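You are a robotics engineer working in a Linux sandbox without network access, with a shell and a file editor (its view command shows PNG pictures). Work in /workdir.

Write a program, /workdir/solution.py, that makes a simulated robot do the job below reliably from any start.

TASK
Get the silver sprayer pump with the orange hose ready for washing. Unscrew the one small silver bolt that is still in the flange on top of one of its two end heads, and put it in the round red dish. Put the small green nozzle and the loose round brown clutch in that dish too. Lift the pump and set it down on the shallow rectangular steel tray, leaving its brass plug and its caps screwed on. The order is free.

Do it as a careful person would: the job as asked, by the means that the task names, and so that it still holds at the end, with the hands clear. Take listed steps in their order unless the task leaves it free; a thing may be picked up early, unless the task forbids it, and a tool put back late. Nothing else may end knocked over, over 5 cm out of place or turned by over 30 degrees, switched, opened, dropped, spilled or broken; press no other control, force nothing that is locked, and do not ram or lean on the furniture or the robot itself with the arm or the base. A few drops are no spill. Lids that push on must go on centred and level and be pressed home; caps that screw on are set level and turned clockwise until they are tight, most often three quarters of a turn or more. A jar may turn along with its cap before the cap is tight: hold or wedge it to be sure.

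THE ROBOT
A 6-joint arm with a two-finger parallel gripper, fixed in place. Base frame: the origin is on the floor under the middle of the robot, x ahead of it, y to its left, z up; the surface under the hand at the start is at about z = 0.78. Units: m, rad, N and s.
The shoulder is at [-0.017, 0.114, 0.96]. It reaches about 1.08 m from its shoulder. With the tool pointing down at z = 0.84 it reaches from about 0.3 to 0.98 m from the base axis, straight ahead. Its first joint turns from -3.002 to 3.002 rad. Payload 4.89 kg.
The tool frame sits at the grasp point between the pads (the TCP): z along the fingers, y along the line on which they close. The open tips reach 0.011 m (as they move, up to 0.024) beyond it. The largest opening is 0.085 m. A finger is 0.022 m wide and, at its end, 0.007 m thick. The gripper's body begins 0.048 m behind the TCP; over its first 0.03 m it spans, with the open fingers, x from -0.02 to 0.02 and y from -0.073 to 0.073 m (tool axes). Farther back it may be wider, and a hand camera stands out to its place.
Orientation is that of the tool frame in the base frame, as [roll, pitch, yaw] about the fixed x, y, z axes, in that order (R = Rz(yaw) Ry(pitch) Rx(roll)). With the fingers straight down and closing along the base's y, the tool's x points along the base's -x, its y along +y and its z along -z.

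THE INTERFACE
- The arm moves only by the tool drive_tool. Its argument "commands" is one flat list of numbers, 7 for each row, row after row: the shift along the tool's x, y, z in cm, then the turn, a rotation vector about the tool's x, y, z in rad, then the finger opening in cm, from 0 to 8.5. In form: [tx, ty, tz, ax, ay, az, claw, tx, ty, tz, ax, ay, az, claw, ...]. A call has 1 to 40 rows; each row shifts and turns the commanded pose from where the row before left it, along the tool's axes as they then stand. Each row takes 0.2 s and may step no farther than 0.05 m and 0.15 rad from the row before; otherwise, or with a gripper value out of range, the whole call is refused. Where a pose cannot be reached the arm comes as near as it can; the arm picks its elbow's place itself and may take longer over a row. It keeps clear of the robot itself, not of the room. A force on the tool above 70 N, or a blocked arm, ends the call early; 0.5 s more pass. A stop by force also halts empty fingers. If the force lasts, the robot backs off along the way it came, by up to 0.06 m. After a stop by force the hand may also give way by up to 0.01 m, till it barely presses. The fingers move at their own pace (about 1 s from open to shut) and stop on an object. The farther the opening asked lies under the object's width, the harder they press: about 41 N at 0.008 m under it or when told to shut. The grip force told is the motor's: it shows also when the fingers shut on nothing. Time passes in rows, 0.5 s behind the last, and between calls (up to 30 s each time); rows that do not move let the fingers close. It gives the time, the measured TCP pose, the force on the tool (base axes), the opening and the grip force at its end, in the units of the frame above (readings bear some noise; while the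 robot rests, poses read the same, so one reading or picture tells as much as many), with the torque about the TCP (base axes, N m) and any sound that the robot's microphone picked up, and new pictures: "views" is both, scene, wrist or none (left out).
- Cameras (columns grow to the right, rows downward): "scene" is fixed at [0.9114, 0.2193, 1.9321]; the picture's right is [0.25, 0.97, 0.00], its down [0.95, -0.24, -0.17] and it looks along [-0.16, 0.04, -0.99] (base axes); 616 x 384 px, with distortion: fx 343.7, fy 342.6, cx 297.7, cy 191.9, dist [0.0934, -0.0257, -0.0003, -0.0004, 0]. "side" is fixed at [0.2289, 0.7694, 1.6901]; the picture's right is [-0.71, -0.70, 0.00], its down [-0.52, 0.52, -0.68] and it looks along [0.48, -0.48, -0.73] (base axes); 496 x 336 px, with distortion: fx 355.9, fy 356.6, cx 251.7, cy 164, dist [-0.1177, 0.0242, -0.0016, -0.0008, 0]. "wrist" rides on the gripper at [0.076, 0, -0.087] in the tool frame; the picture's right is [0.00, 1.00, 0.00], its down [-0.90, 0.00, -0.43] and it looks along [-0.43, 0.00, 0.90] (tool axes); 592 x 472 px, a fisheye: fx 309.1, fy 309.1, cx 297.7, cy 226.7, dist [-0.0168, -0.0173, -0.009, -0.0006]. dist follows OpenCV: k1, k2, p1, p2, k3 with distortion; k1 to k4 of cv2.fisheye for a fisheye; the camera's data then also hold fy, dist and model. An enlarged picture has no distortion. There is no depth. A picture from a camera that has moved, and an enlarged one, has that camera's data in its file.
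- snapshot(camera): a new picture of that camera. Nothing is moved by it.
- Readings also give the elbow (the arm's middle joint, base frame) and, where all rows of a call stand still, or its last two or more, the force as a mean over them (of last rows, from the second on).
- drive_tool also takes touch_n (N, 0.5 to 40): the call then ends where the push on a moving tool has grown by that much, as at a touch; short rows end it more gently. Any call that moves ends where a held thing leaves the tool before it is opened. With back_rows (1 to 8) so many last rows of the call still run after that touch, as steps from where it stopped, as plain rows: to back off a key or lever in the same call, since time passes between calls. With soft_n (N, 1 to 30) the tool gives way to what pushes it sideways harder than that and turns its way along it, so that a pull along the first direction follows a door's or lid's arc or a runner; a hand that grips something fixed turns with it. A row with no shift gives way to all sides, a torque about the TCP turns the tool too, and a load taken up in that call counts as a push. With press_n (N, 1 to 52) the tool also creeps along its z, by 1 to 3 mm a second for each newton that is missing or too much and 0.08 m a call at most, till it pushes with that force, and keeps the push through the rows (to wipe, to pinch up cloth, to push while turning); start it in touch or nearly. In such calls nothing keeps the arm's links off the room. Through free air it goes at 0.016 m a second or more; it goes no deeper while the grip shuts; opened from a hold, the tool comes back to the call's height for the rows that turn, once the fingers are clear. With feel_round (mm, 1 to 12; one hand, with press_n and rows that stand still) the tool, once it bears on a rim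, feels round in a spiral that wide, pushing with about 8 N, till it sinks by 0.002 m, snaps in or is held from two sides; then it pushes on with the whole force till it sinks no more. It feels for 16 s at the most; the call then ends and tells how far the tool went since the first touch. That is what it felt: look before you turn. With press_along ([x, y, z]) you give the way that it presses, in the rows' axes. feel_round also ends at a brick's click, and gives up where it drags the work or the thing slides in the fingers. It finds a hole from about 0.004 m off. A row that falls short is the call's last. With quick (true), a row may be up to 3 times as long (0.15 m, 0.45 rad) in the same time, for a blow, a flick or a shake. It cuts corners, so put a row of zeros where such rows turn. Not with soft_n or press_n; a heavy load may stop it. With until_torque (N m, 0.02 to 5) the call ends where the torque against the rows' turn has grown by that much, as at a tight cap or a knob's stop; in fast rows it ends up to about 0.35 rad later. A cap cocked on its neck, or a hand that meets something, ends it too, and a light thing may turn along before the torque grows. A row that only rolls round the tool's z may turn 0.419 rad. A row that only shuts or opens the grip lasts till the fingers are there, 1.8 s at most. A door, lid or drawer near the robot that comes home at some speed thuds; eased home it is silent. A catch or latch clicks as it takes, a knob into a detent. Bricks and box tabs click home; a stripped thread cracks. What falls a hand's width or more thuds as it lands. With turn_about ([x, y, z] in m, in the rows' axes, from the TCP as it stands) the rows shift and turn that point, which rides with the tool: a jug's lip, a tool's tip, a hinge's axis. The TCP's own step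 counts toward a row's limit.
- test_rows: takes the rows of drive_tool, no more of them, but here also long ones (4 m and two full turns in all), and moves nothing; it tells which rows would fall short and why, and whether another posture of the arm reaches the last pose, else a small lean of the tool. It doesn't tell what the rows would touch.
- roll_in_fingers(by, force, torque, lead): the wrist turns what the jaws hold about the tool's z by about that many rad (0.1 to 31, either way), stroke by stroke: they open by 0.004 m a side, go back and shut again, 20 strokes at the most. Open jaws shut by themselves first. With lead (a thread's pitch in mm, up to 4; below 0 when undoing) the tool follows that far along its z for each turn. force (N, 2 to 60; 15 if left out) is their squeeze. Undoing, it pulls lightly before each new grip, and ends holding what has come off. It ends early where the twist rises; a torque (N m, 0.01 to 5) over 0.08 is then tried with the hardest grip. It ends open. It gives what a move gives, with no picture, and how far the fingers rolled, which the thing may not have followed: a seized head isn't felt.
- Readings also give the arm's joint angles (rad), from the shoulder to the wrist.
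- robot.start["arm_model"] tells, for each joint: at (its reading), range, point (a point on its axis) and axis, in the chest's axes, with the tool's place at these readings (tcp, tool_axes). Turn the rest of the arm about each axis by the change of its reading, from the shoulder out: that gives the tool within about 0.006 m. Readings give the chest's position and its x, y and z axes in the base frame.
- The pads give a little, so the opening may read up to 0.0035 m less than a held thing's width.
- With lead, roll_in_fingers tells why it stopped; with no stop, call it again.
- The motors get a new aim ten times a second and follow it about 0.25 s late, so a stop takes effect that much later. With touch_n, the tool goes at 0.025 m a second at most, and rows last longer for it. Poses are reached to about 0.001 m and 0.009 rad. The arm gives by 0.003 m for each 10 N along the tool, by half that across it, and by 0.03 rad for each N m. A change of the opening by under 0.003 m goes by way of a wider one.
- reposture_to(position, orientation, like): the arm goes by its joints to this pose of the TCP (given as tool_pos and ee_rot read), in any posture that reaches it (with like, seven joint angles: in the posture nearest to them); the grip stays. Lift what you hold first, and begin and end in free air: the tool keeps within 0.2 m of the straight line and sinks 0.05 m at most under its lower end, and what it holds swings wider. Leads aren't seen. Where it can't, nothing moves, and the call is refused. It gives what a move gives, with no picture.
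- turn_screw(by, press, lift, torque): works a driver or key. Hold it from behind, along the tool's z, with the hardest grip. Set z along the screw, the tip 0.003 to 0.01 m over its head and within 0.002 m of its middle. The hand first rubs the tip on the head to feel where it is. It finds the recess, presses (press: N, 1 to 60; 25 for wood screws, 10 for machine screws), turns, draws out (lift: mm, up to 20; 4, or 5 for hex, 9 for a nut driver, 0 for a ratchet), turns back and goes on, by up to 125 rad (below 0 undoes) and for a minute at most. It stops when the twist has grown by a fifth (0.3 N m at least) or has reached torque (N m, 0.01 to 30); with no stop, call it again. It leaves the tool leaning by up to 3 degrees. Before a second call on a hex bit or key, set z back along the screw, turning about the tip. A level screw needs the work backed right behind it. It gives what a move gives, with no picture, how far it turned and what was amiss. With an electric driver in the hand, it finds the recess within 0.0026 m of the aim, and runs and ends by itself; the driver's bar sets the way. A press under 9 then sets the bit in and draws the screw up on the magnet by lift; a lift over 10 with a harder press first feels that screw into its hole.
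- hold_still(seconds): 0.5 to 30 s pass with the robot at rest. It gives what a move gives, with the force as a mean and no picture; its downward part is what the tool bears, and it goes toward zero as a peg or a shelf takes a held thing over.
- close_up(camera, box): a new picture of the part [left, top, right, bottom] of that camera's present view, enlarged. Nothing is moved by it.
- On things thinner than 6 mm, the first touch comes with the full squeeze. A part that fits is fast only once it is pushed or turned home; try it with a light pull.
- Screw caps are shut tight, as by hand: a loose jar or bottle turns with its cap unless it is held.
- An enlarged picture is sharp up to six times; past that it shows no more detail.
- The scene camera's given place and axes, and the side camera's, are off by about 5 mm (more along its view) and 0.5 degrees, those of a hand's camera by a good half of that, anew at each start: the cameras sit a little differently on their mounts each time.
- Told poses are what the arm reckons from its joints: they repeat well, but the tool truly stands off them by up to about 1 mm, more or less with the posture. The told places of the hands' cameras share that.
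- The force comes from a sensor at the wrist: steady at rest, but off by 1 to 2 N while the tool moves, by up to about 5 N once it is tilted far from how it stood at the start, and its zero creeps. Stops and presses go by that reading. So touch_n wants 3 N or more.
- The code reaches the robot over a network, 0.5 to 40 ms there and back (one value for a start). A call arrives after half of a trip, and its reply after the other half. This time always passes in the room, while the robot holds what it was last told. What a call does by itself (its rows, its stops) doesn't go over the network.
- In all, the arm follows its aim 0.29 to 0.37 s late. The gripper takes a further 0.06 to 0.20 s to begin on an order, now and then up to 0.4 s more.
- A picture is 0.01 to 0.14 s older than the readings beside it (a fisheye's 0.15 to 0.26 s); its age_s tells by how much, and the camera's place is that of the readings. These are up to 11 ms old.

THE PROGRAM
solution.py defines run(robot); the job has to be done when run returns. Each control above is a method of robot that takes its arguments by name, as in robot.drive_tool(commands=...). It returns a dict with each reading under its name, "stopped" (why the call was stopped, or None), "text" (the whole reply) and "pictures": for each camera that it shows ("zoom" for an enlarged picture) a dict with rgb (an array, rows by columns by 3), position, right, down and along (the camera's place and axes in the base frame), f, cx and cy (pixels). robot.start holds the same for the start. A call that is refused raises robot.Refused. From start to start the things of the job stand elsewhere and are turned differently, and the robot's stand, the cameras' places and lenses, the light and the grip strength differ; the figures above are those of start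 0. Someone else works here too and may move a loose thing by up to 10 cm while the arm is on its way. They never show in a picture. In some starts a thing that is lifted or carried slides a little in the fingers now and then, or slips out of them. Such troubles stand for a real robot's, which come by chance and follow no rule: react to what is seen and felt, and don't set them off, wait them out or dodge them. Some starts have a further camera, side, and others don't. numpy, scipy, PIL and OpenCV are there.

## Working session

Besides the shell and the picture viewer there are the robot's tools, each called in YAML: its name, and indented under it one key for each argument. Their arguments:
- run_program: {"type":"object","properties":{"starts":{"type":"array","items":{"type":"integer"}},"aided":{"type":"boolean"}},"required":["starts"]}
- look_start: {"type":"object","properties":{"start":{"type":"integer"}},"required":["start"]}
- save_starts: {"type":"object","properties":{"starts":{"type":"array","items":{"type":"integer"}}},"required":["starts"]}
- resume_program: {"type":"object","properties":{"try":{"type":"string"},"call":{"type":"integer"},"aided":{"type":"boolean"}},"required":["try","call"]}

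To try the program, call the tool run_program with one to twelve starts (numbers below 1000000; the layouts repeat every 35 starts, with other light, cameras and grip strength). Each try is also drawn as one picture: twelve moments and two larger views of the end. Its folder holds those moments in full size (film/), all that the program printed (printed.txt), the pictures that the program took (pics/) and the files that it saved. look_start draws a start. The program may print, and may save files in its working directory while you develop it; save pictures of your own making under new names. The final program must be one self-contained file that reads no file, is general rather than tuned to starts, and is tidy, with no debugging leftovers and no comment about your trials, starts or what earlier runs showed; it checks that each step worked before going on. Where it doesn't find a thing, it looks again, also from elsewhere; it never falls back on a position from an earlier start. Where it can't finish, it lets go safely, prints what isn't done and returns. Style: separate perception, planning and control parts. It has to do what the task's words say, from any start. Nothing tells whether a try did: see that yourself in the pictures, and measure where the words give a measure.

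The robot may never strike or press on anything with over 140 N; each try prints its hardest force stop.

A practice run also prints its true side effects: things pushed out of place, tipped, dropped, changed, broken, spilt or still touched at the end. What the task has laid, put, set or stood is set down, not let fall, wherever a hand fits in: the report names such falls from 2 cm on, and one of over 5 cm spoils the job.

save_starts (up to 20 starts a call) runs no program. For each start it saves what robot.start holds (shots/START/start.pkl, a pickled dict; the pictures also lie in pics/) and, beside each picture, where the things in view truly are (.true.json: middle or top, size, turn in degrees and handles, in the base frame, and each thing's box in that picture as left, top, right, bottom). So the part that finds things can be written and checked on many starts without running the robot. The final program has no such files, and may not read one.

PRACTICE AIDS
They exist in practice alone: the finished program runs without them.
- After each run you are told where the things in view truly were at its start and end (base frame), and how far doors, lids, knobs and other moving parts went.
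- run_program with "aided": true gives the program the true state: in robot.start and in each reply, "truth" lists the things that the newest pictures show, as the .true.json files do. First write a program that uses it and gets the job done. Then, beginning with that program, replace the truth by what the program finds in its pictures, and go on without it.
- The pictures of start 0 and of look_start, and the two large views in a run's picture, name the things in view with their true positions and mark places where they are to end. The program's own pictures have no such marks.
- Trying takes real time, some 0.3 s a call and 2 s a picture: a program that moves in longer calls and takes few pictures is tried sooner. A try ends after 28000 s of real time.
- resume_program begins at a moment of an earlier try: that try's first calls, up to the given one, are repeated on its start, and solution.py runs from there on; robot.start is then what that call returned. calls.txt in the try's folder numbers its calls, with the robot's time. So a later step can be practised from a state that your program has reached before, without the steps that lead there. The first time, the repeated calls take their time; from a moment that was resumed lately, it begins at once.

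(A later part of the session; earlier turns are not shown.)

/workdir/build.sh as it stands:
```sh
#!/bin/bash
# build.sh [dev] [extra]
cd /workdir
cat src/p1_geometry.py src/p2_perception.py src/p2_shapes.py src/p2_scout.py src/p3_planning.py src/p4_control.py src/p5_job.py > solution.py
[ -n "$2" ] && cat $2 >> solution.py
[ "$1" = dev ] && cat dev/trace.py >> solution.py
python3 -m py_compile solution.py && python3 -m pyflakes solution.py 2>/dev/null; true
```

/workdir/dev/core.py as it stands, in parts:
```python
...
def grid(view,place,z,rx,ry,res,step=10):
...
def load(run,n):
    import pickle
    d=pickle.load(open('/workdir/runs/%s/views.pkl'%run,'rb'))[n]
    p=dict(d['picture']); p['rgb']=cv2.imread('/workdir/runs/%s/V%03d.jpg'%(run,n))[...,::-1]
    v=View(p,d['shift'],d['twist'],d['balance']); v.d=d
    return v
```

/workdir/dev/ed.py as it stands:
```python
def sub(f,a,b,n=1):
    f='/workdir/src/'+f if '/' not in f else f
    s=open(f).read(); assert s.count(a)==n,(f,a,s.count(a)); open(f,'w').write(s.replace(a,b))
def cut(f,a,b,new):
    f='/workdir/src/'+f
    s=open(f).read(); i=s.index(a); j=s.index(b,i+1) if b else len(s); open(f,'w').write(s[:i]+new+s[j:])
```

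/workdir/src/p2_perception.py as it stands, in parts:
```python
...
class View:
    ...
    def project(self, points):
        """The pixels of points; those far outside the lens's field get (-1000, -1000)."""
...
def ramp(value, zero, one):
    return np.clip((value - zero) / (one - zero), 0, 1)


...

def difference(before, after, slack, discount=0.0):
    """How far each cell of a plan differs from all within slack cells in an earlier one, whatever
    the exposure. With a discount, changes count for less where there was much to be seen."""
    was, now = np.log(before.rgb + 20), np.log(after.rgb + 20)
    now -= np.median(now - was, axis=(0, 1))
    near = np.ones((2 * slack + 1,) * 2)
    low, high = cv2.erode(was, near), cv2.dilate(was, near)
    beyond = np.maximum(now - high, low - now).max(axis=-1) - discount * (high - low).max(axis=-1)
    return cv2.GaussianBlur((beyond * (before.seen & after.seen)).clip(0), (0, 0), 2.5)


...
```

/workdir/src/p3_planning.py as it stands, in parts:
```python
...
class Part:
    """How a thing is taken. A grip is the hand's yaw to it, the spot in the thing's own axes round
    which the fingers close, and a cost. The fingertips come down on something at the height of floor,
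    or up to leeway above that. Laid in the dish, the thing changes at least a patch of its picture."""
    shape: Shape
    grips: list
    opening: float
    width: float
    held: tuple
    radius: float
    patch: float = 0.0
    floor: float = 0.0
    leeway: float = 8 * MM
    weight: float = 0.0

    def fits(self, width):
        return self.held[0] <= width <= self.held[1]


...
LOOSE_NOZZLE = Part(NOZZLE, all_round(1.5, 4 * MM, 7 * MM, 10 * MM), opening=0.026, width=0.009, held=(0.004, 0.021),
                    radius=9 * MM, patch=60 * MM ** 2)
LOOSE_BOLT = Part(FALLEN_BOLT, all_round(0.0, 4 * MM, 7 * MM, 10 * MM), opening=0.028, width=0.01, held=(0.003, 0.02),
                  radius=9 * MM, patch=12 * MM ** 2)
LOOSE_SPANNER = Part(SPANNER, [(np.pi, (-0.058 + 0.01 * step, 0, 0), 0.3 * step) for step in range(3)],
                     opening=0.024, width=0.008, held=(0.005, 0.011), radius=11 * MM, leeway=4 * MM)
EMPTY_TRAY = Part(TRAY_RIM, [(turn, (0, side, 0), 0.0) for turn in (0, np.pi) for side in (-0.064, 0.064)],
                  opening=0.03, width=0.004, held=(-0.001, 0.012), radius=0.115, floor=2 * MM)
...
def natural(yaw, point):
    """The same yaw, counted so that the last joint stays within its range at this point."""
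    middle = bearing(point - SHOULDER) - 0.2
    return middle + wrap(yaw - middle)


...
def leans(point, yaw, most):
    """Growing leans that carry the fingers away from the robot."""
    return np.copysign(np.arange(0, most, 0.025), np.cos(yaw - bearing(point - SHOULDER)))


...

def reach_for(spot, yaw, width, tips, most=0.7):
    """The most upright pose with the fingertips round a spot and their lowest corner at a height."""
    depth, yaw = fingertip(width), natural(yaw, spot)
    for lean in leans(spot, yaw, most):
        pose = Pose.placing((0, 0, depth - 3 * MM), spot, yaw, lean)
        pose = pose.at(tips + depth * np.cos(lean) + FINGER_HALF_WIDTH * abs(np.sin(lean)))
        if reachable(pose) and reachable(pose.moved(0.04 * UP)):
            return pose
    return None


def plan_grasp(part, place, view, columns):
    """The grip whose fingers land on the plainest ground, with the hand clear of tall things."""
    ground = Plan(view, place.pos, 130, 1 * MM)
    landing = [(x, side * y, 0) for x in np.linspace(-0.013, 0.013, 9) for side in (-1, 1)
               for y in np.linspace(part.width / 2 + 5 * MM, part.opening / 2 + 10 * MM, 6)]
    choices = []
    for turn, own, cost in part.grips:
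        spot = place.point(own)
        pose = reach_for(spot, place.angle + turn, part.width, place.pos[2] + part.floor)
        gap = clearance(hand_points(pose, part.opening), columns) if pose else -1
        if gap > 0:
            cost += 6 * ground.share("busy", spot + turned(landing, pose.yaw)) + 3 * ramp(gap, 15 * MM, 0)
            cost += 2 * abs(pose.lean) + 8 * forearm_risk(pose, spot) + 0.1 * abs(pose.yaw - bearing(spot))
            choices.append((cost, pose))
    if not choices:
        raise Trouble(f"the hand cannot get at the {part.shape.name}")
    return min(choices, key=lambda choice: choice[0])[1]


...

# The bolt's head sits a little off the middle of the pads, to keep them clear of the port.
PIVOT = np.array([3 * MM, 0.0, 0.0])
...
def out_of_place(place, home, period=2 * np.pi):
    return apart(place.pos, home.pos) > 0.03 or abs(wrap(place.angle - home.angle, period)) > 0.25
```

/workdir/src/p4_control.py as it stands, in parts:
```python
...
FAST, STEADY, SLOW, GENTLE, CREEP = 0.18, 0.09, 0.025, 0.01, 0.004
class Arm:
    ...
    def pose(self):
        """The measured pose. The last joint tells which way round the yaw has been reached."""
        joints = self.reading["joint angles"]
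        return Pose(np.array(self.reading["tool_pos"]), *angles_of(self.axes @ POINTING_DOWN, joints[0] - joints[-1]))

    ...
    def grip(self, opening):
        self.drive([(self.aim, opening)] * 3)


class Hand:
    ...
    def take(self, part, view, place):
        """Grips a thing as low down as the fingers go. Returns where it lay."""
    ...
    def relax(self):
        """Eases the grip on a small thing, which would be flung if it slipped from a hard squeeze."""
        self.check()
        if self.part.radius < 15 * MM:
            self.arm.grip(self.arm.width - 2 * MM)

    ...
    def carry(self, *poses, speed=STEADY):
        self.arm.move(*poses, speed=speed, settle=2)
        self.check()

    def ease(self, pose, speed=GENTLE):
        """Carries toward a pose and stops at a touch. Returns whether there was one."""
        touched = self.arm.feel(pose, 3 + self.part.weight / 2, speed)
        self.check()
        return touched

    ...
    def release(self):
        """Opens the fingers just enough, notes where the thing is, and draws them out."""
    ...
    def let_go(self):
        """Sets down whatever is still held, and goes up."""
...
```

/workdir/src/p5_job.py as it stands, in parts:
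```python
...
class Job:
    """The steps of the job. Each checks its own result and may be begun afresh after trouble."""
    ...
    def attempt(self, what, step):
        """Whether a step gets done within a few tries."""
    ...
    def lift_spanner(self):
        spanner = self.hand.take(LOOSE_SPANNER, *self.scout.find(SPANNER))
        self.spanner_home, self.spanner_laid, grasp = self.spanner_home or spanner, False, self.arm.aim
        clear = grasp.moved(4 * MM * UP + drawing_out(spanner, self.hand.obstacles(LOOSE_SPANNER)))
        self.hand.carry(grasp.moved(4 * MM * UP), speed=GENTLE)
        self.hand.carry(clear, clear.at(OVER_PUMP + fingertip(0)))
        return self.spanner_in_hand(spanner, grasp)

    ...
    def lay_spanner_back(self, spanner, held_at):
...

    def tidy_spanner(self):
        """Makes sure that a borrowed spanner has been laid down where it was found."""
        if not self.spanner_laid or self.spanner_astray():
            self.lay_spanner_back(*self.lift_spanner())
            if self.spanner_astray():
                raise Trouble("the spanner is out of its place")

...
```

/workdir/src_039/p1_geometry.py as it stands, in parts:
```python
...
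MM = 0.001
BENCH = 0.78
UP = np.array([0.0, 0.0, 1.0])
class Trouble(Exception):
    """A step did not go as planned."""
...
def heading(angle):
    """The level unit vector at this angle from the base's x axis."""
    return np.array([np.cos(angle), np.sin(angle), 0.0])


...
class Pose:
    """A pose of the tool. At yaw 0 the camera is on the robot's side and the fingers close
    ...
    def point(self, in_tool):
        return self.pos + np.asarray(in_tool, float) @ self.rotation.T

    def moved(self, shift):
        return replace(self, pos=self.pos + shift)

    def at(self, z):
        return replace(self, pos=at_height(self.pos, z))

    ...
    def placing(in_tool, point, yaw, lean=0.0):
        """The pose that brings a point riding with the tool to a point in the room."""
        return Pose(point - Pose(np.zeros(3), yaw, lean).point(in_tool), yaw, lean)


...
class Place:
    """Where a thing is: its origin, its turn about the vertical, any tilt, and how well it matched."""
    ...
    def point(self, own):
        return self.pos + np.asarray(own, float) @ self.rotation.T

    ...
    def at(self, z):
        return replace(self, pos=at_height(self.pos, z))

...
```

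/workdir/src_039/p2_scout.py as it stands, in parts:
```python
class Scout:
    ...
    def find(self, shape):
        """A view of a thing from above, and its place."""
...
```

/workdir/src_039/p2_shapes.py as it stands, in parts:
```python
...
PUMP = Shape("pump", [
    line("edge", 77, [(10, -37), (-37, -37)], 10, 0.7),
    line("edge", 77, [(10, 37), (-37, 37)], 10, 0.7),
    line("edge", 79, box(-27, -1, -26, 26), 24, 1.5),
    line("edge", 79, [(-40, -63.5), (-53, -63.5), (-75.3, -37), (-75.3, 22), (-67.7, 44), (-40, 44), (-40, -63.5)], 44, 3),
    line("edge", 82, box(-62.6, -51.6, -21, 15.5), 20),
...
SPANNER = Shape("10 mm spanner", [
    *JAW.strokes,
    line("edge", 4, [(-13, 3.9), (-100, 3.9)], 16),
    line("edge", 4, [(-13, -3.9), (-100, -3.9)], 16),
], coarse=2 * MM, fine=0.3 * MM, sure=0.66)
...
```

View /workdir/v/a.png

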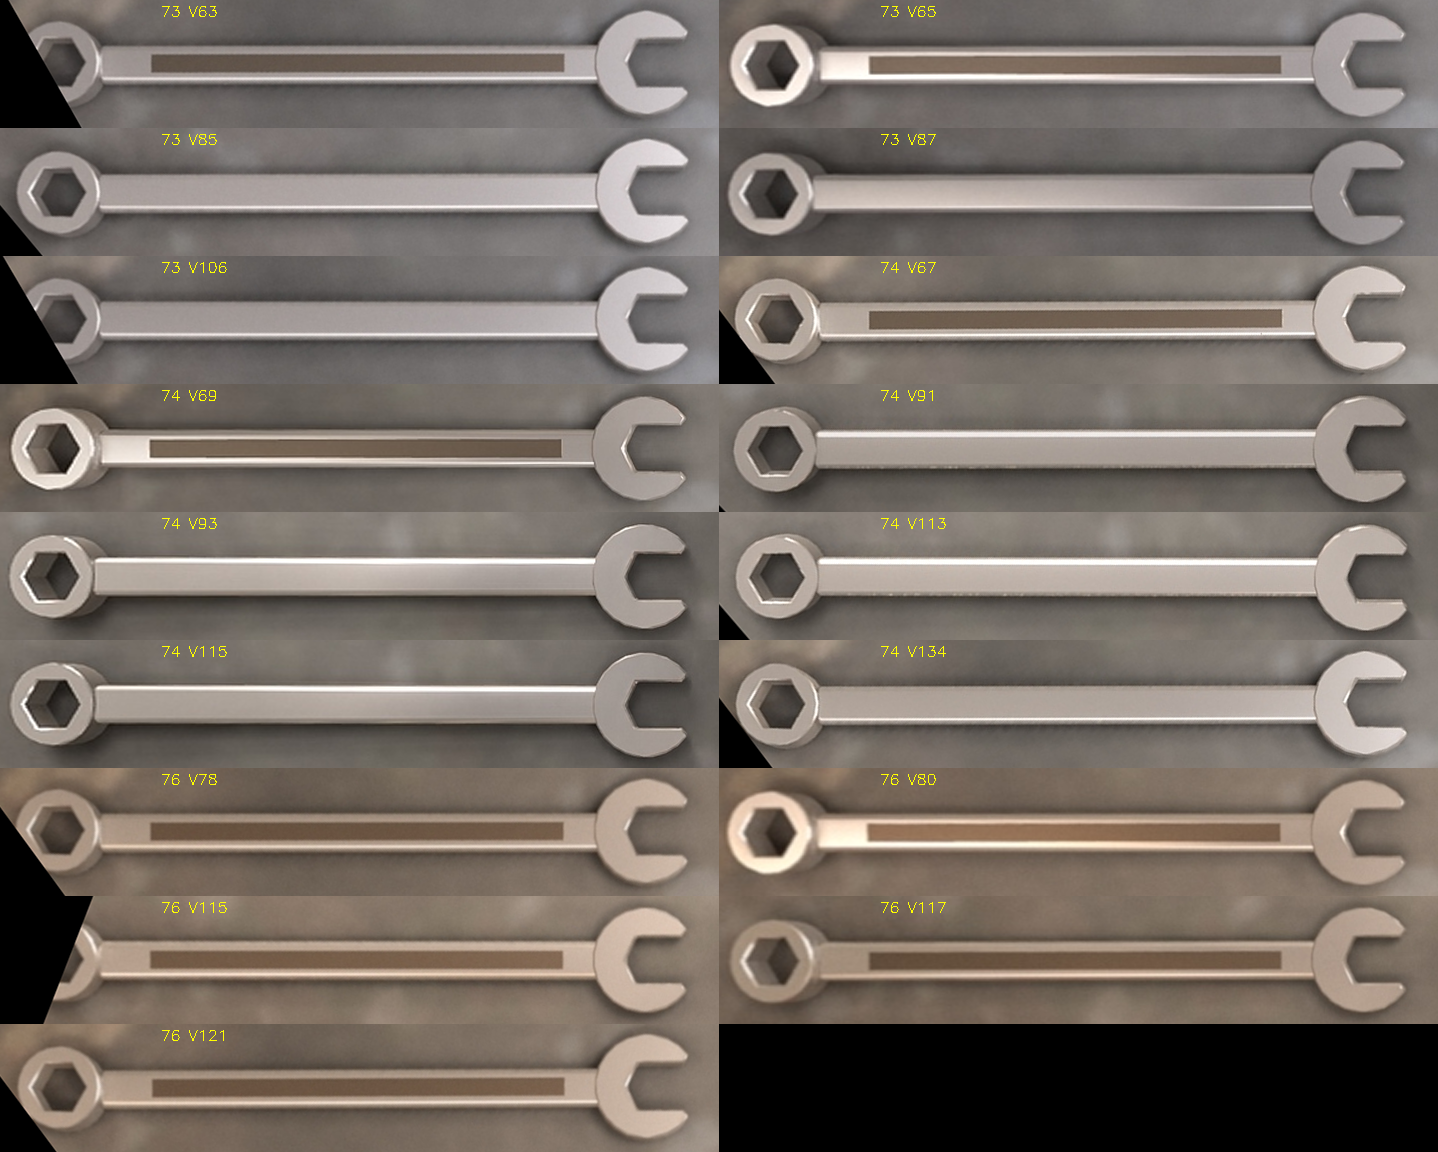

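```bash
cd /workdir && python3 - <<'E'
exec(open('/workdir/dev/ed.py').read())
sub('p2_perception.py','''def difference(before''','''def stripe(view, spanner):
    """How much darker the middle of the spanner's shaft is than its ends. Only one face has a stripe."""
    def shade(*spans):
        points = spanner.point([(x, 0, 4.5 * MM) for span in spans for x in MM * np.arange(*span)])
        pixels = view.project(points).astype(np.float32)[None]
        return np.log(np.median(cv2.remap(view.rgb, pixels, None, cv2.INTER_LINEAR).sum(axis=-1)) + 30)

    return shade((-16, -6), (-116, -111)) - shade((-100, -25))


def difference(before''')
sub('p3_planning.py','''    weight: float = 0.0
''','''    weight: float = 0.0
    lean: float = 0.0
''')
sub('p3_planning.py','''EMPTY_TRAY = ''','''RING = np.array([-129, 0, 4]) * MM
SPANNER_RING = replace(LOOSE_SPANNER, grips=[(np.pi, RING + (3 * MM, 0, 0), 0.0)],
                       opening=0.032, width=0.018, held=(0.013, 0.021), lean=-0.45)
EMPTY_TRAY = ''')
sub('p3_planning.py','def reach_for(spot, yaw, width, tips, most=0.7):','def reach_for(spot, yaw, width, tips, least=0.0, most=0.7):')
sub('p3_planning.py','for lean in leans(spot, yaw, most):\n        pose = Pose.placing','for lean in least + leans(spot, yaw, most - abs(least)):\n        pose = Pose.placing')
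sub('p3_planning.py','place.pos[2] + part.floor)','place.pos[2] + part.floor, part.lean)')
sub('p3_planning.py','''# The bolt's head sits a little''','''def plan_turning_over(ring, site):
    """Poses that stand the spanner on its jaw and then lay it over, backward along a site's x.
    Dragged a little, the jaw stays behind, and the ring (given in tool axes) swivels between the pads."""
    length, yaw = 138 * MM, natural(site.angle, site.pos)
    course = [(0.0, 0.0), (15 * MM, 0.0), *((30 * MM + 10 * MM * angle, angle) for angle in np.linspace(0.05, 1.5, 12))]
    return [Pose.placing(ring, site.point((-drag - length * np.sin(angle), 0, length * np.cos(angle) + RING[2] * np.sin(angle))),
                         yaw, 1.1 * ramp(angle, 1.45, 0.45)) for drag, angle in course]


# The bolt's head sits a little''')
sub('p5_job.py','''    def tidy_spanner(self):''','''    def turn_spanner_over(self, view, spanner):
        """Turns the spanner end over end, on the ground that the pump has left free."""
        arm, hand, home = self.arm, self.hand, self.pump_home
        spanner = hand.take(SPANNER_RING, view, spanner)
        self.spanner_laid, grasp = False, arm.aim
        site = Place(home.point((0, 0.07, 0)), home.angle + np.pi / 2).at(BENCH)
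        upright, *over = plan_turning_over((spanner.point(RING) - grasp.pos) @ grasp.rotation, site)
        hand.carry(grasp.moved(4 * MM * UP), speed=GENTLE)
        hand.carry(grasp.moved(0.15 * UP), upright.moved(15 * MM * UP))
        hand.ease(upright.moved(-3 * MM * UP), CREEP)
        rise = (arm.aim.pos[2] - upright.pos[2]) * UP
        hand.carry(*(pose.moved(rise * share) for pose, share in zip(over, np.linspace(1, 0, len(over)))), speed=SLOW)
        hand.ease(arm.aim.moved(-15 * MM * UP), CREEP)
        hand.release()
        self.scout.known[SPANNER.name] = Place(arm.aim.pos - RING[0] * heading(site.angle), site.angle).at(BENCH)

    def tidy_spanner(self):''')
E
cat > dev/x7.py <<'E'


def run(robot):
    job = Job(robot); arm, scout, hand = job.arm, job.scout, job.hand
    job.attempt("look", job.look_pump_over)
    y0 = scout.known[PUMP.name].pos[1] + 0.208
    job.pump_home = Place(np.array([0.805, y0 + 0.005, BENCH]), 0.14)
    job.spanner_home = scout.known[SPANNER.name] = Place(np.array([0.727, y0 - 0.208, BENCH]), np.radians(-92))
    def truth():
        t = [t for t in robot.snapshot(camera="wrist")["truth"] if t["name"] == "10 mm spanner"]
        return t and (t[0]["centre"], t[0]["yaw"], t[0]["tilt"])
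    for k in range(N):
        try:
            view, sp = scout.find(SPANNER)
            print(k, truth(), "stripe %.2f" % stripe(view, sp), end=" ")
            if out_of_place(sp, job.spanner_home):
                print("home"); job.lay_spanner_back(*job.lift_spanner())
            else:
                print("flip"); job.turn_spanner_over(view, sp)
        except Trouble as e:
            print(k, e, np.round(arm.pose.pos * 1000), round(arm.pose.lean, 2)); hand.let_go()
N = 5
E
./build.sh dev dev/x7.py; tail -8 runs/041_start68/calls.txt | cut -c1-150;  tail -3 runs/041_start73/calls.txt | cut -c1-150
```

```text
311 686.2 s drive_tool
312 686.2 s snapshot
313 694.9 s drive_tool
314 696.3 s drive_tool
315 696.3 s snapshot
316 699.0 s drive_tool
317 700.9 s drive_tool
318 701.8 s drive_tool
368 801.3 s drive_tool
369 803.2 s drive_tool
370 804.1 s drive_tool
```

resume_program:
  try: "041_start68"
  call: 318
  aided: true

```text
start 68: the program ran to its end; ended at 862 s after 99 calls; force stops 0; side effects: spanner tipped; spanner was pushed out of place; picture: runs/042_start68/film.png
truly, at the start (base frame, m): green nozzle middle [0.644, 0.36, 0.784], turned -158.0 degrees; red tank lid middle [1.041, 0.023, 0.794], turned 133.0 degrees; sprayer pump middle [0.769, 0.475, 0.825], turned -82.0 degrees; steel parts tray middle [0.45, 0.23, 0.791], turned -90.0 degrees; loose clutch middle [0.646, 0.321, 0.785], turned -90.0 degrees; long T-spanner middle [0.702, -0.014, 0.796], turned 16.0 degrees; small screwdriver middle [0.595, 0.049, 0.786], turned 162.0 degrees; 4.5 mm T-handle hex key middle [0.666, -0.032, 0.785], turned -80.0 degrees; 3 mm T-handle hex key middle [0.714, -0.048, 0.787], turned -117.0 degrees; blue rag middle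 [0.72, 0.067, 0.793]; green screwdriver middle [0.755, -0.314, 0.941], turned -58.0 degrees; cleaning brush middle [0.806, -0.294, 0.94], turned 122.0 degrees; 4 mm T-handle hex key middle [0.794, -0.009, 0.785], turned -86.0 degrees; steel pin middle [0.8, 0.034, 0.789], turned -172.0 degrees; yellow screwdriver middle [0.888, -0.24, 0.943], turned -59.0 degrees; 19 mm plug spanner middle [0.834, -0.258, 0.945], turned -59.0 degrees
truly, at the end (base frame, m): green nozzle middle [1.063, 0.02, 0.788], turned 143.0 degrees; red tank lid middle [1.041, 0.023, 0.794], turned 133.0 degrees; right head's rear bolt hole middle [0.571, 0.287, 0.851], turned 0.0 degrees; sprayer pump middle [0.45, 0.23, 0.827], turned 0.0 degrees; steel parts tray middle [0.45, 0.23, 0.791], turned -90.0 degrees; loose clutch middle [1.011, 0.023, 0.795], turned -147.0 degrees; 10 mm spanner middle [0.771, 0.43, 0.786], turned 114.0 degrees; chain sprocket middle [0.81, 0.519, 0.782], turned -90.0 degrees; air filter cover middle [0.81, 0.578, 0.791], turned -100.0 degrees; thin rusty nut middle [0.826, 0.587, 0.789], turned -90.0 degrees; clutch rotor middle [0.661, 0.635, 0.846], turned to 0.0 degrees (shut 0.0, open 360.0); valve cover middle [0.692, 0.594, 0.787], turned -70.0 degrees; black-hooded engine middle [0.678, 0.686, 0.87], turned -90.0 degrees; short T-spanner middle [0.544, 0.51, 0.786], turned 18.0 degrees; choke lever middle [0.752, 0.719, 0.839], turned to -0.0 degrees (shut 0.0, open 60.0); narrow timber block middle [0.745, 0.694, 0.792], turned -90.0 degrees
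truly, parts that move: clutch drum turns from 0 (shut) to 360 (open) degrees: 0 at the start, -0.1 to 0.1 on the way, -0.1 at the end; clutch rotor turns from 0 (shut) to 360 (open) degrees: 0 at the start, 0 to 0 on the way, 0 at the end; primer bulb slides from 0 (shut) to 6 (open) mm: -0 at the start, -0 to -0 on the way, -0 at the end; choke lever turns from 0 (shut) to 60 (open) degrees: -0 at the start, -0 to -0 on the way, -0 at the end; clutch rotor turns from 0 (shut) to 360 (open) degrees: 0 at the start, 0 to 0 on the way, 0 at the end; clutch rotor turns from 0 (shut) to 360 (open) degrees: -0 at the start, -0 to -0 on the way, -0 at the end
0 ([0.727, 0.333, 0.783], -92.0, 0) stripe 0.63 flip
0 what the fingers held has slipped out [765. 468. 952.] 0.34
1 ([0.771, 0.43, 0.786], 114.0, 180) stripe -0.04 home
1 the fingers met something beside the 10 mm spanner [769. 438. 808.] -0.0
2 ([0.771, 0.43, 0.786], 114.0, 180) stripe 0.00 home
2 the fingers met something beside the 10 mm spanner [768. 436. 808.] -0.0
3 ([0.771, 0.43, 0.786], 114.0, 180) stripe 0.01 home
3 the fingers met something beside the 10 mm spanner [770. 437. 808.] -0.0
4 ([0.771, 0.43, 0.786], 114.0, 180) stripe 0.00 home
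4 the fingers met something beside the 10 mm spanner [769. 437. 808.] 0.0
```

```bash
cd /workdir && awk '/> turn_spanner_over/{f=1} f' runs/042_start68/log.txt | head -26 | cut -c1-170; python3 - <<'E'
exec(open('/workdir/dev/core.py').read())
import glob,re
L=open('/workdir/runs/042_start68/log.txt').read()
n=re.findall(r'find -> \[V(\d+)',L); print(n)
a=grid(load('042_start68',int(n[2])),Place(np.array([0.77,0.42,0.78])),0.782,(-200,200),(-220,220),0.6,50)
b=grid(load('042_start68',int(n[1])),Place(np.array([0.77,0.42,0.78])),0.782,(-200,200),(-220,220),0.6,50)
cv2.imwrite('/workdir/v/a.png',np.hstack([b,a]))
E
```

```text
 731.8 > turn_spanner_over  V9 P(724.3 268.9 780.0 a-92.2 s0.81)
 731.8  > take  10 mm spanner V9 P(724.3 268.9 780.0 a-92.2 s0.81)
 731.8   plan_grasp 10 mm spanner P(724.3 268.9 780.0 a-92.2 s0.81) V9 arr -> T(729.5 404.0 806.6 y87.8 l-25.8) 
 731.8   . #20 rows 17  -> [730.2 403.4 865.9] F[-0.2 -0.6  1. ] Mz -0.01 w32.3 g0 
 738.2   locate V12 10 mm spanner P(724.3 268.9 780.0 a-92.2 s0.81) 0.008 0.3 -> P(725.1 270.1 780.0 a-92.2 s0.81) 
 738.2   . #23 rows 1  -> [730.9 404.4 865. ] F[-0.1 -0.5  0.7] Mz -0.01 w32.3 g0 
 739.7   . #24 rows 11 touch -> [730.9 403.9 811.5] F[-0.4 -0.2  0.4] Mz 0.01 w32.3 g0 
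 742.6   . #25 rows 9 touch -> [731.  403.9 805.5] F[-0.7 -0.1  1. ] Mz 0.02 w32.3 g0 stopped in row 8: the force on the tool changed by as much as was asked; the command
 744.7   . #26 rows 2  -> [729.7 405.5 806. ] F[-0.1 -0.5 -0.1] Mz -0.03 w32.3 g0 
 745.8   . #27 rows 3  -> [730.2 405.2 806.3] F[-0.1 -0.4  0.5] Mz -0.01 w16.3 g30 
 747.4   . #28 rows 3  -> [730.2 405.2 806.3] F[ 0.1 -0.4  0.2] Mz -0.03 w16.3 g5 
 748.7  take -> P(725.1 270.1 780.0 a-92.2 s0.81) 
 748.7  . #29 rows 4  -> [730.  405.2 810.8] F[-0.5 -0.7 -0.5] Mz 0.00 w16.3 g5 
 750.1  . #30 rows 26  -> [764.6 468.  952.3] F[-3.1 -0.1  0.5] Mz -0.10 w14.4 g0 stopped in row 19: the held thing left the tool; the commanded pose is now the measured 
 754.3 ! turn_spanner_over Slipped('what the fingers held has slipped out')
 754.3 > let_go 
 754.3  > release 
 754.3   . #31 rows 3  -> [764.2 466.8 949.6] F[-1.8 -0.1 -0.5] Mz -0.04 w22.4 g0 
 755.8   . #32 rows 6  -> [764.3 466.9 979.7] F[-2.   0.6 -1.2] Mz -0.06 w22.4 g0 
 757.6  . #33 rows 1  -> [764.3 466.9 997.4] F[-1.9  0.2 -0.9] Mz -0.07 w22.4 g0 
 758.5 > find  10 mm spanner
 758.5  . #34 rows 12  -> [734.7 482.2 997. ] F[-0.8  0.2 -0.2] Mz 0.00 w22.4 g0 
 761.5  . #35 rows 2  -> [ 734.9  483.5 1000.3] F[-0.6  0.1 -0.4] Mz 0.00 w22.4 g0 
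 762.6  TRUE 10 mm spanner [0.771, 0.43, 0.786] yaw 114.0 tilt 180
 762.6  locate V13 10 mm spanner P(764.2 474.7 780.0 a0.0 s0.00) 0.13 -> P(745.0 488.7 780.0 a114.1 s0.88) 
 762.6  locate V14 10 mm spanner P(745.0 488.7 780.0 a114.1 s0.88) 0.008 0.3 -> P(745.0 489.5 780.0 a114.5 s0.85) 
['0', '9', '13', '15', '19', '21', '25', '27', '31', '33']
```

View /workdir/v/a.png

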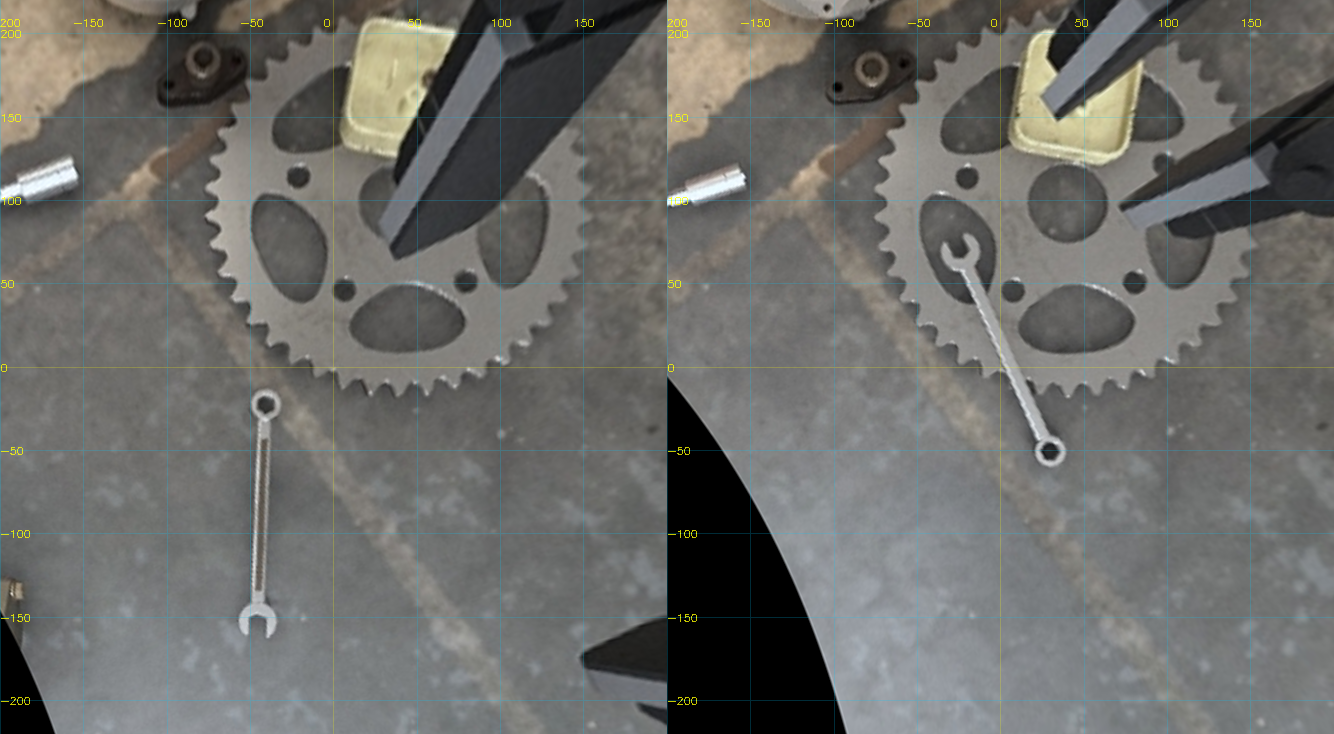

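```bash
cd /workdir && python3 - <<'E'
exec(open('/workdir/dev/ed.py').read())
sub('p3_planning.py','''    lean: float = 0.0

    def fits''','''    lean: float = 0.0
    gently: bool = False

    def fits''')
sub('p3_planning.py','patch=60 * MM ** 2)','patch=60 * MM ** 2, gently=True)')
sub('p3_planning.py','patch=12 * MM ** 2)','patch=12 * MM ** 2, gently=True)')
sub('p3_planning.py','radius=11 * MM, leeway=4 * MM)','radius=11 * MM, gently=True)')
sub('p3_planning.py','lean=-0.45)','lean=-0.45, gently=False)')
sub('p4_control.py','if self.part.radius < 15 * MM:','if self.part.gently:')
sub('p5_job.py','''on the ground that the pump has left free."""
        arm, hand, home = self.arm, self.hand, self.pump_home''','''over the place where it belongs."""
        arm, hand, home = self.arm, self.hand, self.spanner_home''')
sub('p5_job.py','site = Place(home.point((0, 0.07, 0)), home.angle + np.pi / 2).at(BENCH)','site = Place(home.point((-0.1, 0, 0)), home.angle + np.pi).at(BENCH)')
E
./build.sh dev dev/x7.py
```

```text
(no output)
```

resume_program:
  try: "041_start68"
  call: 318
  aided: true

```text
start 68: the program ran to its end; ended at 914 s after 118 calls; force stops 0; side effects: spanner tipped; spanner was pushed out of place; picture: runs/043_start68/film.png
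truly, at the start (base frame, m): green nozzle middle [0.644, 0.36, 0.784], turned -158.0 degrees; red tank lid middle [1.041, 0.023, 0.794], turned 133.0 degrees; sprayer pump middle [0.769, 0.475, 0.825], turned -82.0 degrees; steel parts tray middle [0.45, 0.23, 0.791], turned -90.0 degrees; loose clutch middle [0.646, 0.321, 0.785], turned -90.0 degrees; long T-spanner middle [0.702, -0.014, 0.796], turned 16.0 degrees; small screwdriver middle [0.595, 0.049, 0.786], turned 162.0 degrees; 4.5 mm T-handle hex key middle [0.666, -0.032, 0.785], turned -80.0 degrees; 3 mm T-handle hex key middle [0.714, -0.048, 0.787], turned -117.0 degrees; blue rag middle [0.72, 0.067, 0.793]; green screwdriver middle [0.755, -0.314, 0.941], turned -58.0 degrees; cleaning brush middle [0.806, -0.294, 0.94], turned 122.0 degrees; 4 mm T-handle hex key middle [0.794, -0.009, 0.785], turned -86.0 degrees; steel pin middle [0.8, 0.034, 0.789], turned -172.0 degrees; yellow screwdriver middle [0.888, -0.24, 0.943], turned -59.0 degrees; 19 mm plug spanner middle [0.834, -0.258, 0.945], turned -59.0 degrees
truly, at the end (base frame, m): green nozzle middle [1.063, 0.02, 0.788], turned 143.0 degrees; red tank lid middle [1.041, 0.023, 0.794], turned 133.0 degrees; right head's rear bolt hole middle [0.571, 0.287, 0.851], turned 0.0 degrees; sprayer pump middle [0.45, 0.23, 0.827], turned 0.0 degrees; steel parts tray middle [0.45, 0.23, 0.791], turned -90.0 degrees; loose clutch middle [1.011, 0.023, 0.795], turned -147.0 degrees; 10 mm spanner middle [0.736, 0.332, 0.782], turned -89.0 degrees; chain sprocket middle [0.81, 0.519, 0.782], turned -90.0 degrees; air filter cover middle [0.811, 0.578, 0.791], turned -100.0 degrees; valve cover middle [0.692, 0.594, 0.787], turned -70.0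 degrees; short T-spanner middle [0.544, 0.51, 0.786], turned 18.0 degrees; black-hooded engine middle [0.678, 0.686, 0.87], turned -90.0 degrees; grease cup middle [0.544, 0.222, 0.835], turned 180.0 degrees; drain plug middle [0.45, 0.284, 0.866], turned 0.0 degrees; oil cap middle [0.45, 0.317, 0.829], turned 0.0 degrees; narrow timber block middle [0.745, 0.694, 0.792], turned -90.0 degrees
truly, parts that move: clutch drum turns from 0 (shut) to 360 (open) degrees: -0.1 at the start, -0.1 to -0.1 on the way, -0.1 at the end; clutch rotor turns from 0 (shut) to 360 (open) degrees: -0 at the start, -0 to -0 on the way, 0 at the end; primer bulb slides from 0 (shut) to 6 (open) mm: -0 at the start, -0 to -0 on the way, -0 at the end
0 ([0.727, 0.333, 0.783], -92.0, 0) stripe 0.65 flip
0 what the fingers held has slipped out [731. 405. 904.] -0.46
1 ([0.728, 0.336, 0.783], -92.0, 0) stripe 0.63 flip
2 ([0.726, 0.258, 0.782], 89.0, 179) stripe -0.04 home
3 ([0.731, 0.332, 0.782], -92.0, 179) stripe 0.11 flip
3 what the fingers held has slipped out [734. 404. 909.] -0.45
4 ([0.732, 0.336, 0.782], -92.0, 179) stripe 0.11 flip
4 what the fingers held has slipped out [734. 409. 811.] -0.46
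```

```bash
cd /workdir && awk '/> turn_spanner_over/{f=1} f' runs/043_start68/log.txt | grep -m22 ' \. #' | cut -c1-130 | tail -16
```

```text
 748.6  . #28 rows 4  -> [730.6 405.4 810.1] F[-0.5 -0.9 -0.5] Mz -0.02 w16.3 g30 
 750.1  . #29 rows 26  -> [730.9 405.2 904.2] F[ 0.   0.1 -0.6] Mz -0.01 w0.0 g24 stopped in row 8: the held thing left the tool; 
 752.1   . #30 rows 3  -> [730.6 405.5 905.4] F[ 0.  -0.7  0.3] Mz -0.02 w8.0 g0 
 753.8   . #31 rows 6  -> [730.5 405.2 935.4] F[-0.5 -0.3 -0.5] Mz -0.01 w8.0 g0 
 755.6  . #32 rows 2  -> [ 730.1  404.9 1001.7] F[-0.1 -0.3 -0.5] Mz -0.04 w8.0 g0 
 756.7  . #33 rows 12  -> [ 700.9  404.  1001.5] F[-0.4  0.1  0. ] Mz 0.01 w8.0 g0 
 759.7  . #34 rows 2  -> [ 701.7  404.1 1000.2] F[-0.7  0.2  0. ] Mz 0.00 w8.0 g0 
 760.8  . #36 rows 5  -> [739.7 320.1 999.5] F[-1.   0.4 -0.7] Mz 0.01 w8.0 g0 
 764.1   . #40 rows 17  -> [730.8 408.4 866.4] F[-0.3 -0.2  0.3] Mz 0.00 w32.0 g0 
 770.0   . #43 rows 1  -> [731.4 408.8 865.6] F[-0.4 -0.7  0.3] Mz 0.01 w32.0 g0 
 771.5   . #44 rows 11 touch -> [731.3 408.7 812.2] F[ 0.2 -0.2  0.3] Mz -0.03 w32.0 g0 
 774.4   . #45 rows 9 touch -> [731.7 409.1 805.6] F[-0.4 -0.3  0.7] Mz -0.02 w32.0 g0 stopped in row 9: the force on the tool cha
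 776.7   . #46 rows 2  -> [730.3 409.  806.6] F[-0.1 -0.4  0.2] Mz -0.03 w32.0 g0 
 777.8   . #47 rows 3  -> [730.2 409.  806.6] F[-0.3 -0.1 -0.2] Mz 0.00 w16.3 g30 
 779.4  . #48 rows 4  -> [730.2 408.9 810. ] F[ 0.2 -0.4 -0.8] Mz -0.03 w16.3 g30 
 780.9  . #49 rows 26  -> [730.  343.3 939.4] F[-4.3 -0.6 -0.5] Mz -0.45 w16.3 g30 
```

```bash
cd /workdir && cat > dev/x7.py <<'E'


def run(robot):
    global SPANNER_RING, TOP
    job = Job(robot); arm, scout, hand = job.arm, job.scout, job.hand
    job.attempt("look", job.look_pump_over)
    y0 = scout.known[PUMP.name].pos[1] + 0.208
    job.spanner_home = scout.known[SPANNER.name] = Place(np.array([0.727, y0 - 0.208, BENCH]), np.radians(-92))
    def truth():
        t = [t for t in robot.snapshot(camera="wrist")["truth"] if t["name"] == "10 mm spanner"]
        return t and (t[0]["centre"], t[0]["yaw"], t[0]["tilt"])
    carry = hand.carry
    def carry2(*a, **k):
        carry(*a, **k)
        if hand.part is SPANNER_RING: print(" [%.0f l%.0f: %s]" % (arm.pose.pos[2] * 1000, np.degrees(arm.pose.lean), (truth() or "???")[2]), end="")
    hand.carry = carry2
    todo = list(VARIANTS)
    for k in range(3 * len(todo)):
        try:
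            view, sp = scout.find(SPANNER)
            print(" ->", truth(), "%.2f" % stripe(view, sp))
            if not todo: break
            if out_of_place(sp, job.spanner_home):
                job.lay_spanner_back(*job.lift_spanner())
            else:
                lean, off, gently, TOP = v = todo.pop(0)
                SPANNER_RING = replace(SPANNER_RING, grips=[(np.pi, RING + (off * MM, 0, 0), 0.0)], lean=lean, gently=gently)
                print(v, end=""); job.turn_spanner_over(view, sp)
        except Trouble as e:
            print(" LOST" if isinstance(e, Slipped) else e, np.round(arm.pose.pos[2] * 1000), round(arm.pose.lean, 2), end=""); hand.let_go()
VARIANTS = [(0, 0, False, 1.35), (0, 0, True, 1.1), (-0.25, 4, False, 1.2), (-0.45, 7, False, 1.1)] * 2
E
python3 - <<'E'
exec(open('/workdir/dev/ed.py').read())
sub('p3_planning.py','1.1 * ramp(angle, 1.45, 0.45)','TOP * ramp(angle, 1.45, 0.45)')
sub('p5_job.py','''        hand.carry(grasp.moved(0.15 * UP), upright.moved(15 * MM * UP))
''','''        hand.carry(grasp.moved(0.03 * UP), speed=SLOW)
        hand.carry(grasp.moved(0.15 * UP))
        hand.carry(upright.moved(15 * MM * UP))
''')
E
./build.sh dev dev/x7.py
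```

```text
(no output)
```

resume_program:
  try: "041_start68"
  call: 318
  aided: true

```text
start 68: the program ran to its end; ended at 4646 s after 2103 calls; force stops 0; side effects: spanner tipped; spanner was pushed out of place; picture: runs/044_start68/film.png
truly, at the start (base frame, m): green nozzle middle [0.644, 0.36, 0.784], turned -158.0 degrees; red tank lid middle [1.041, 0.023, 0.794], turned 133.0 degrees; sprayer pump middle [0.769, 0.475, 0.825], turned -82.0 degrees; steel parts tray middle [0.45, 0.23, 0.791], turned -90.0 degrees; loose clutch middle [0.646, 0.321, 0.785], turned -90.0 degrees; long T-spanner middle [0.702, -0.014, 0.796], turned 16.0 degrees; small screwdriver middle [0.595, 0.049, 0.786], turned 162.0 degrees; 4.5 mm T-handle hex key middle [0.666, -0.032, 0.785], turned -80.0 degrees; 3 mm T-handle hex key middle [0.714, -0.048, 0.787], turned -117.0 degrees; blue rag middle [0.72, 0.067, 0.793]; green screwdriver middle [0.755, -0.314, 0.941], turned -58.0 degrees; cleaning brush middle [0.806, -0.294, 0.94], turned 122.0 degrees; 4 mm T-handle hex key middle [0.794, -0.009, 0.785], turned -86.0 degrees; steel pin middle [0.8, 0.034, 0.789], turned -172.0 degrees; yellow screwdriver middle [0.888, -0.24, 0.943], turned -59.0 degrees; 19 mm plug spanner middle [0.834, -0.258, 0.945], turned -59.0 degrees
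truly, at the end (base frame, m): green nozzle middle [1.063, 0.02, 0.788], turned 143.0 degrees; red tank lid middle [1.041, 0.023, 0.794], turned 133.0 degrees; right head's rear bolt hole middle [0.571, 0.287, 0.851], turned 0.0 degrees; sprayer pump middle [0.45, 0.23, 0.827], turned 0.0 degrees; steel parts tray middle [0.45, 0.23, 0.791], turned -90.0 degrees; loose clutch middle [1.011, 0.023, 0.795], turned -147.0 degrees; long T-spanner middle [0.702, -0.017, 0.796], turned 15.0 degrees; 4.5 mm T-handle hex key middle [0.664, -0.035, 0.785], turned -82.0 degrees; blue rag middle [0.723, 0.046, 0.798]; small screwdriver middle [0.595, 0.049, 0.786], turned 162.0 degrees; 3 mm T-handle hex key middle [0.725, -0.055, 0.787], turned -101.0 degrees; green screwdriver middle [0.755, -0.314, 0.941], turned -58.0 degrees; 4 mm T-handle hex key middle [0.816, -0.014, 0.785], turned -61.0 degrees; yellow screwdriver middle [0.888, -0.24, 0.943], turned -59.0 degrees; steel pin middle [0.804, 0.028, 0.789], turned -149.0 degrees; cleaning brush middle [0.806, -0.294, 0.94], turned 122.0 degrees
truly, parts that move: clutch drum turns from 0 (shut) to 360 (open) degrees: -0.1 at the start, -0.1 to -0.1 on the way, -0.1 at the end; clutch rotor turns from 0 (shut) to 360 (open) degrees: -0 at the start, -0 to -0 on the way, 0 at the end; primer bulb slides from 0 (shut) to 6 (open) mm: -0 at the start, -0 to -0 on the way, -0 at the end; clutch rotor turns from 0 (shut) to 360 (open) degrees: 0 at the start, 0 to 0 on the way, 0 at the end; choke lever turns from 0 (shut) to 60 (open) degrees: -0 at the start, -0 to -0 on the way, 0 at the end; clutch rotor turns from 0 (shut) to 360 (open) degrees: -0 at the start, -0 to -0 on the way, -0 at the end; starter handle slides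 from 0 (shut) to 450 (open) mm: -0 at the start, -0 to -0 on the way, -0 at the end; clutch rotor turns from 0 (shut) to 360 (open) degrees: -0 at the start, -0 to -0 on the way, -0 at the end
 -> ([0.727, 0.333, 0.783], -92.0, 0) 0.66
(0, 0, False, 1.35) [808 l-0: 0] [834 l-0: 0] [953 l-0: 0] [937 l77: 77] LOST 886.0 0.8 -> ([0.708, 0.249, 0.782], 69.0, 179) -0.08
 -> ([0.73, 0.332, 0.782], -92.0, 179) 0.10
(0, 0, True, 1.1) [808 l-0: 179] [834 l-0: 179] [954 l-0: 179] [942 l63: 113] [813 l-0: 176]the 10 mm spanner is nowhere to be seen 1001.0 -0.0the 10 mm spanner is nowhere to be seen 999.0 0.0the 10 mm spanner is nowhere to be seen 1000.0 -0.0the 10 mm spanner is nowhere to be seen 1000.0 0.0the 10 mm spanner is nowhere to be seen 1000.0 -0.0the 10 mm spanner is nowhere to be seen 1001.0 0.0the 10 mm spanner is nowhere to be seen 1000.0 -0.0the 10 mm spanner is nowhere to be seen 1001.0 -0.0the 10 mm spanner is nowhere to be seen 999.0 -0.0the 10 mm spanner is nowhere to be seen 1000.0 -0.0the 10 mm spanner is nowhere to be seen 1001.0 -0.0the 10 mm spanner is nowhere to be seen 1000.0 -0.0the 10 mm spanner is nowhere to be seen 1000.0 0.0the 10 mm spanner is nowhere to be seen 1001.0 0.0the 10 mm spanner is nowhere to be seen 1000.0 0.0the 10 mm spanner is nowhere to be seen 1001.0 -0.0the 10 mm spanner is nowhere to be seen 1001.0 0.0the 10 mm spanner is nowhere to be seen 999.0 -0.0the 10 mm spanner is nowhere to be seen 1000.0 0.0the 10 mm spanner is nowhere to be seen 1001.0 0.0the 10 mm spanner is nowhere to be seen 1000.0 -0.0
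```

```bash
cd /workdir && python3 - <<'E'
exec(open('/workdir/dev/ed.py').read())
sub('p5_job.py','''        hand.ease(upright.moved(-3 * MM * UP), CREEP)
''','''        if RELAX: arm.grip(arm.width - 2 * MM)
        if not hand.ease(upright.moved(-8 * MM * UP), CREEP):
            raise Trouble("the spanner's jaw does not meet the bench")
''')
s=open('/workdir/dev/x7.py').read()
s=s.replace("global SPANNER_RING, TOP","global SPANNER_RING, TOP, RELAX").replace("lean, off, gently, TOP = v","lean, off, gently, TOP, RELAX = v")
s=s.replace("""end=""); hand.let_go()""","""end=""); hand.let_go()
            if "nowhere" in str(e): break""")
s=s.replace("if hand.part is SPANNER_RING:","if hand.part is SPANNER_RING and (arm.pose.lean > 0.9 or arm.pose.pos[2] < 0.82 and arm.pose.lean > -0.1):")
s=s[:s.index("VARIANTS = [")]+"VARIANTS = [(-0.35, 5, False, 1.35, True), (-0.35, 5, False, 1.35, False), (-0.35, 7, True, 1.35, False), (-0.45, 7, False, 1.25, True), (-0.25, 4, True, 1.4, False)] * 2\n"
open('/workdir/dev/x7.py','w').write(s)
E
./build.sh dev dev/x7.py
```

```text
(no output)
```

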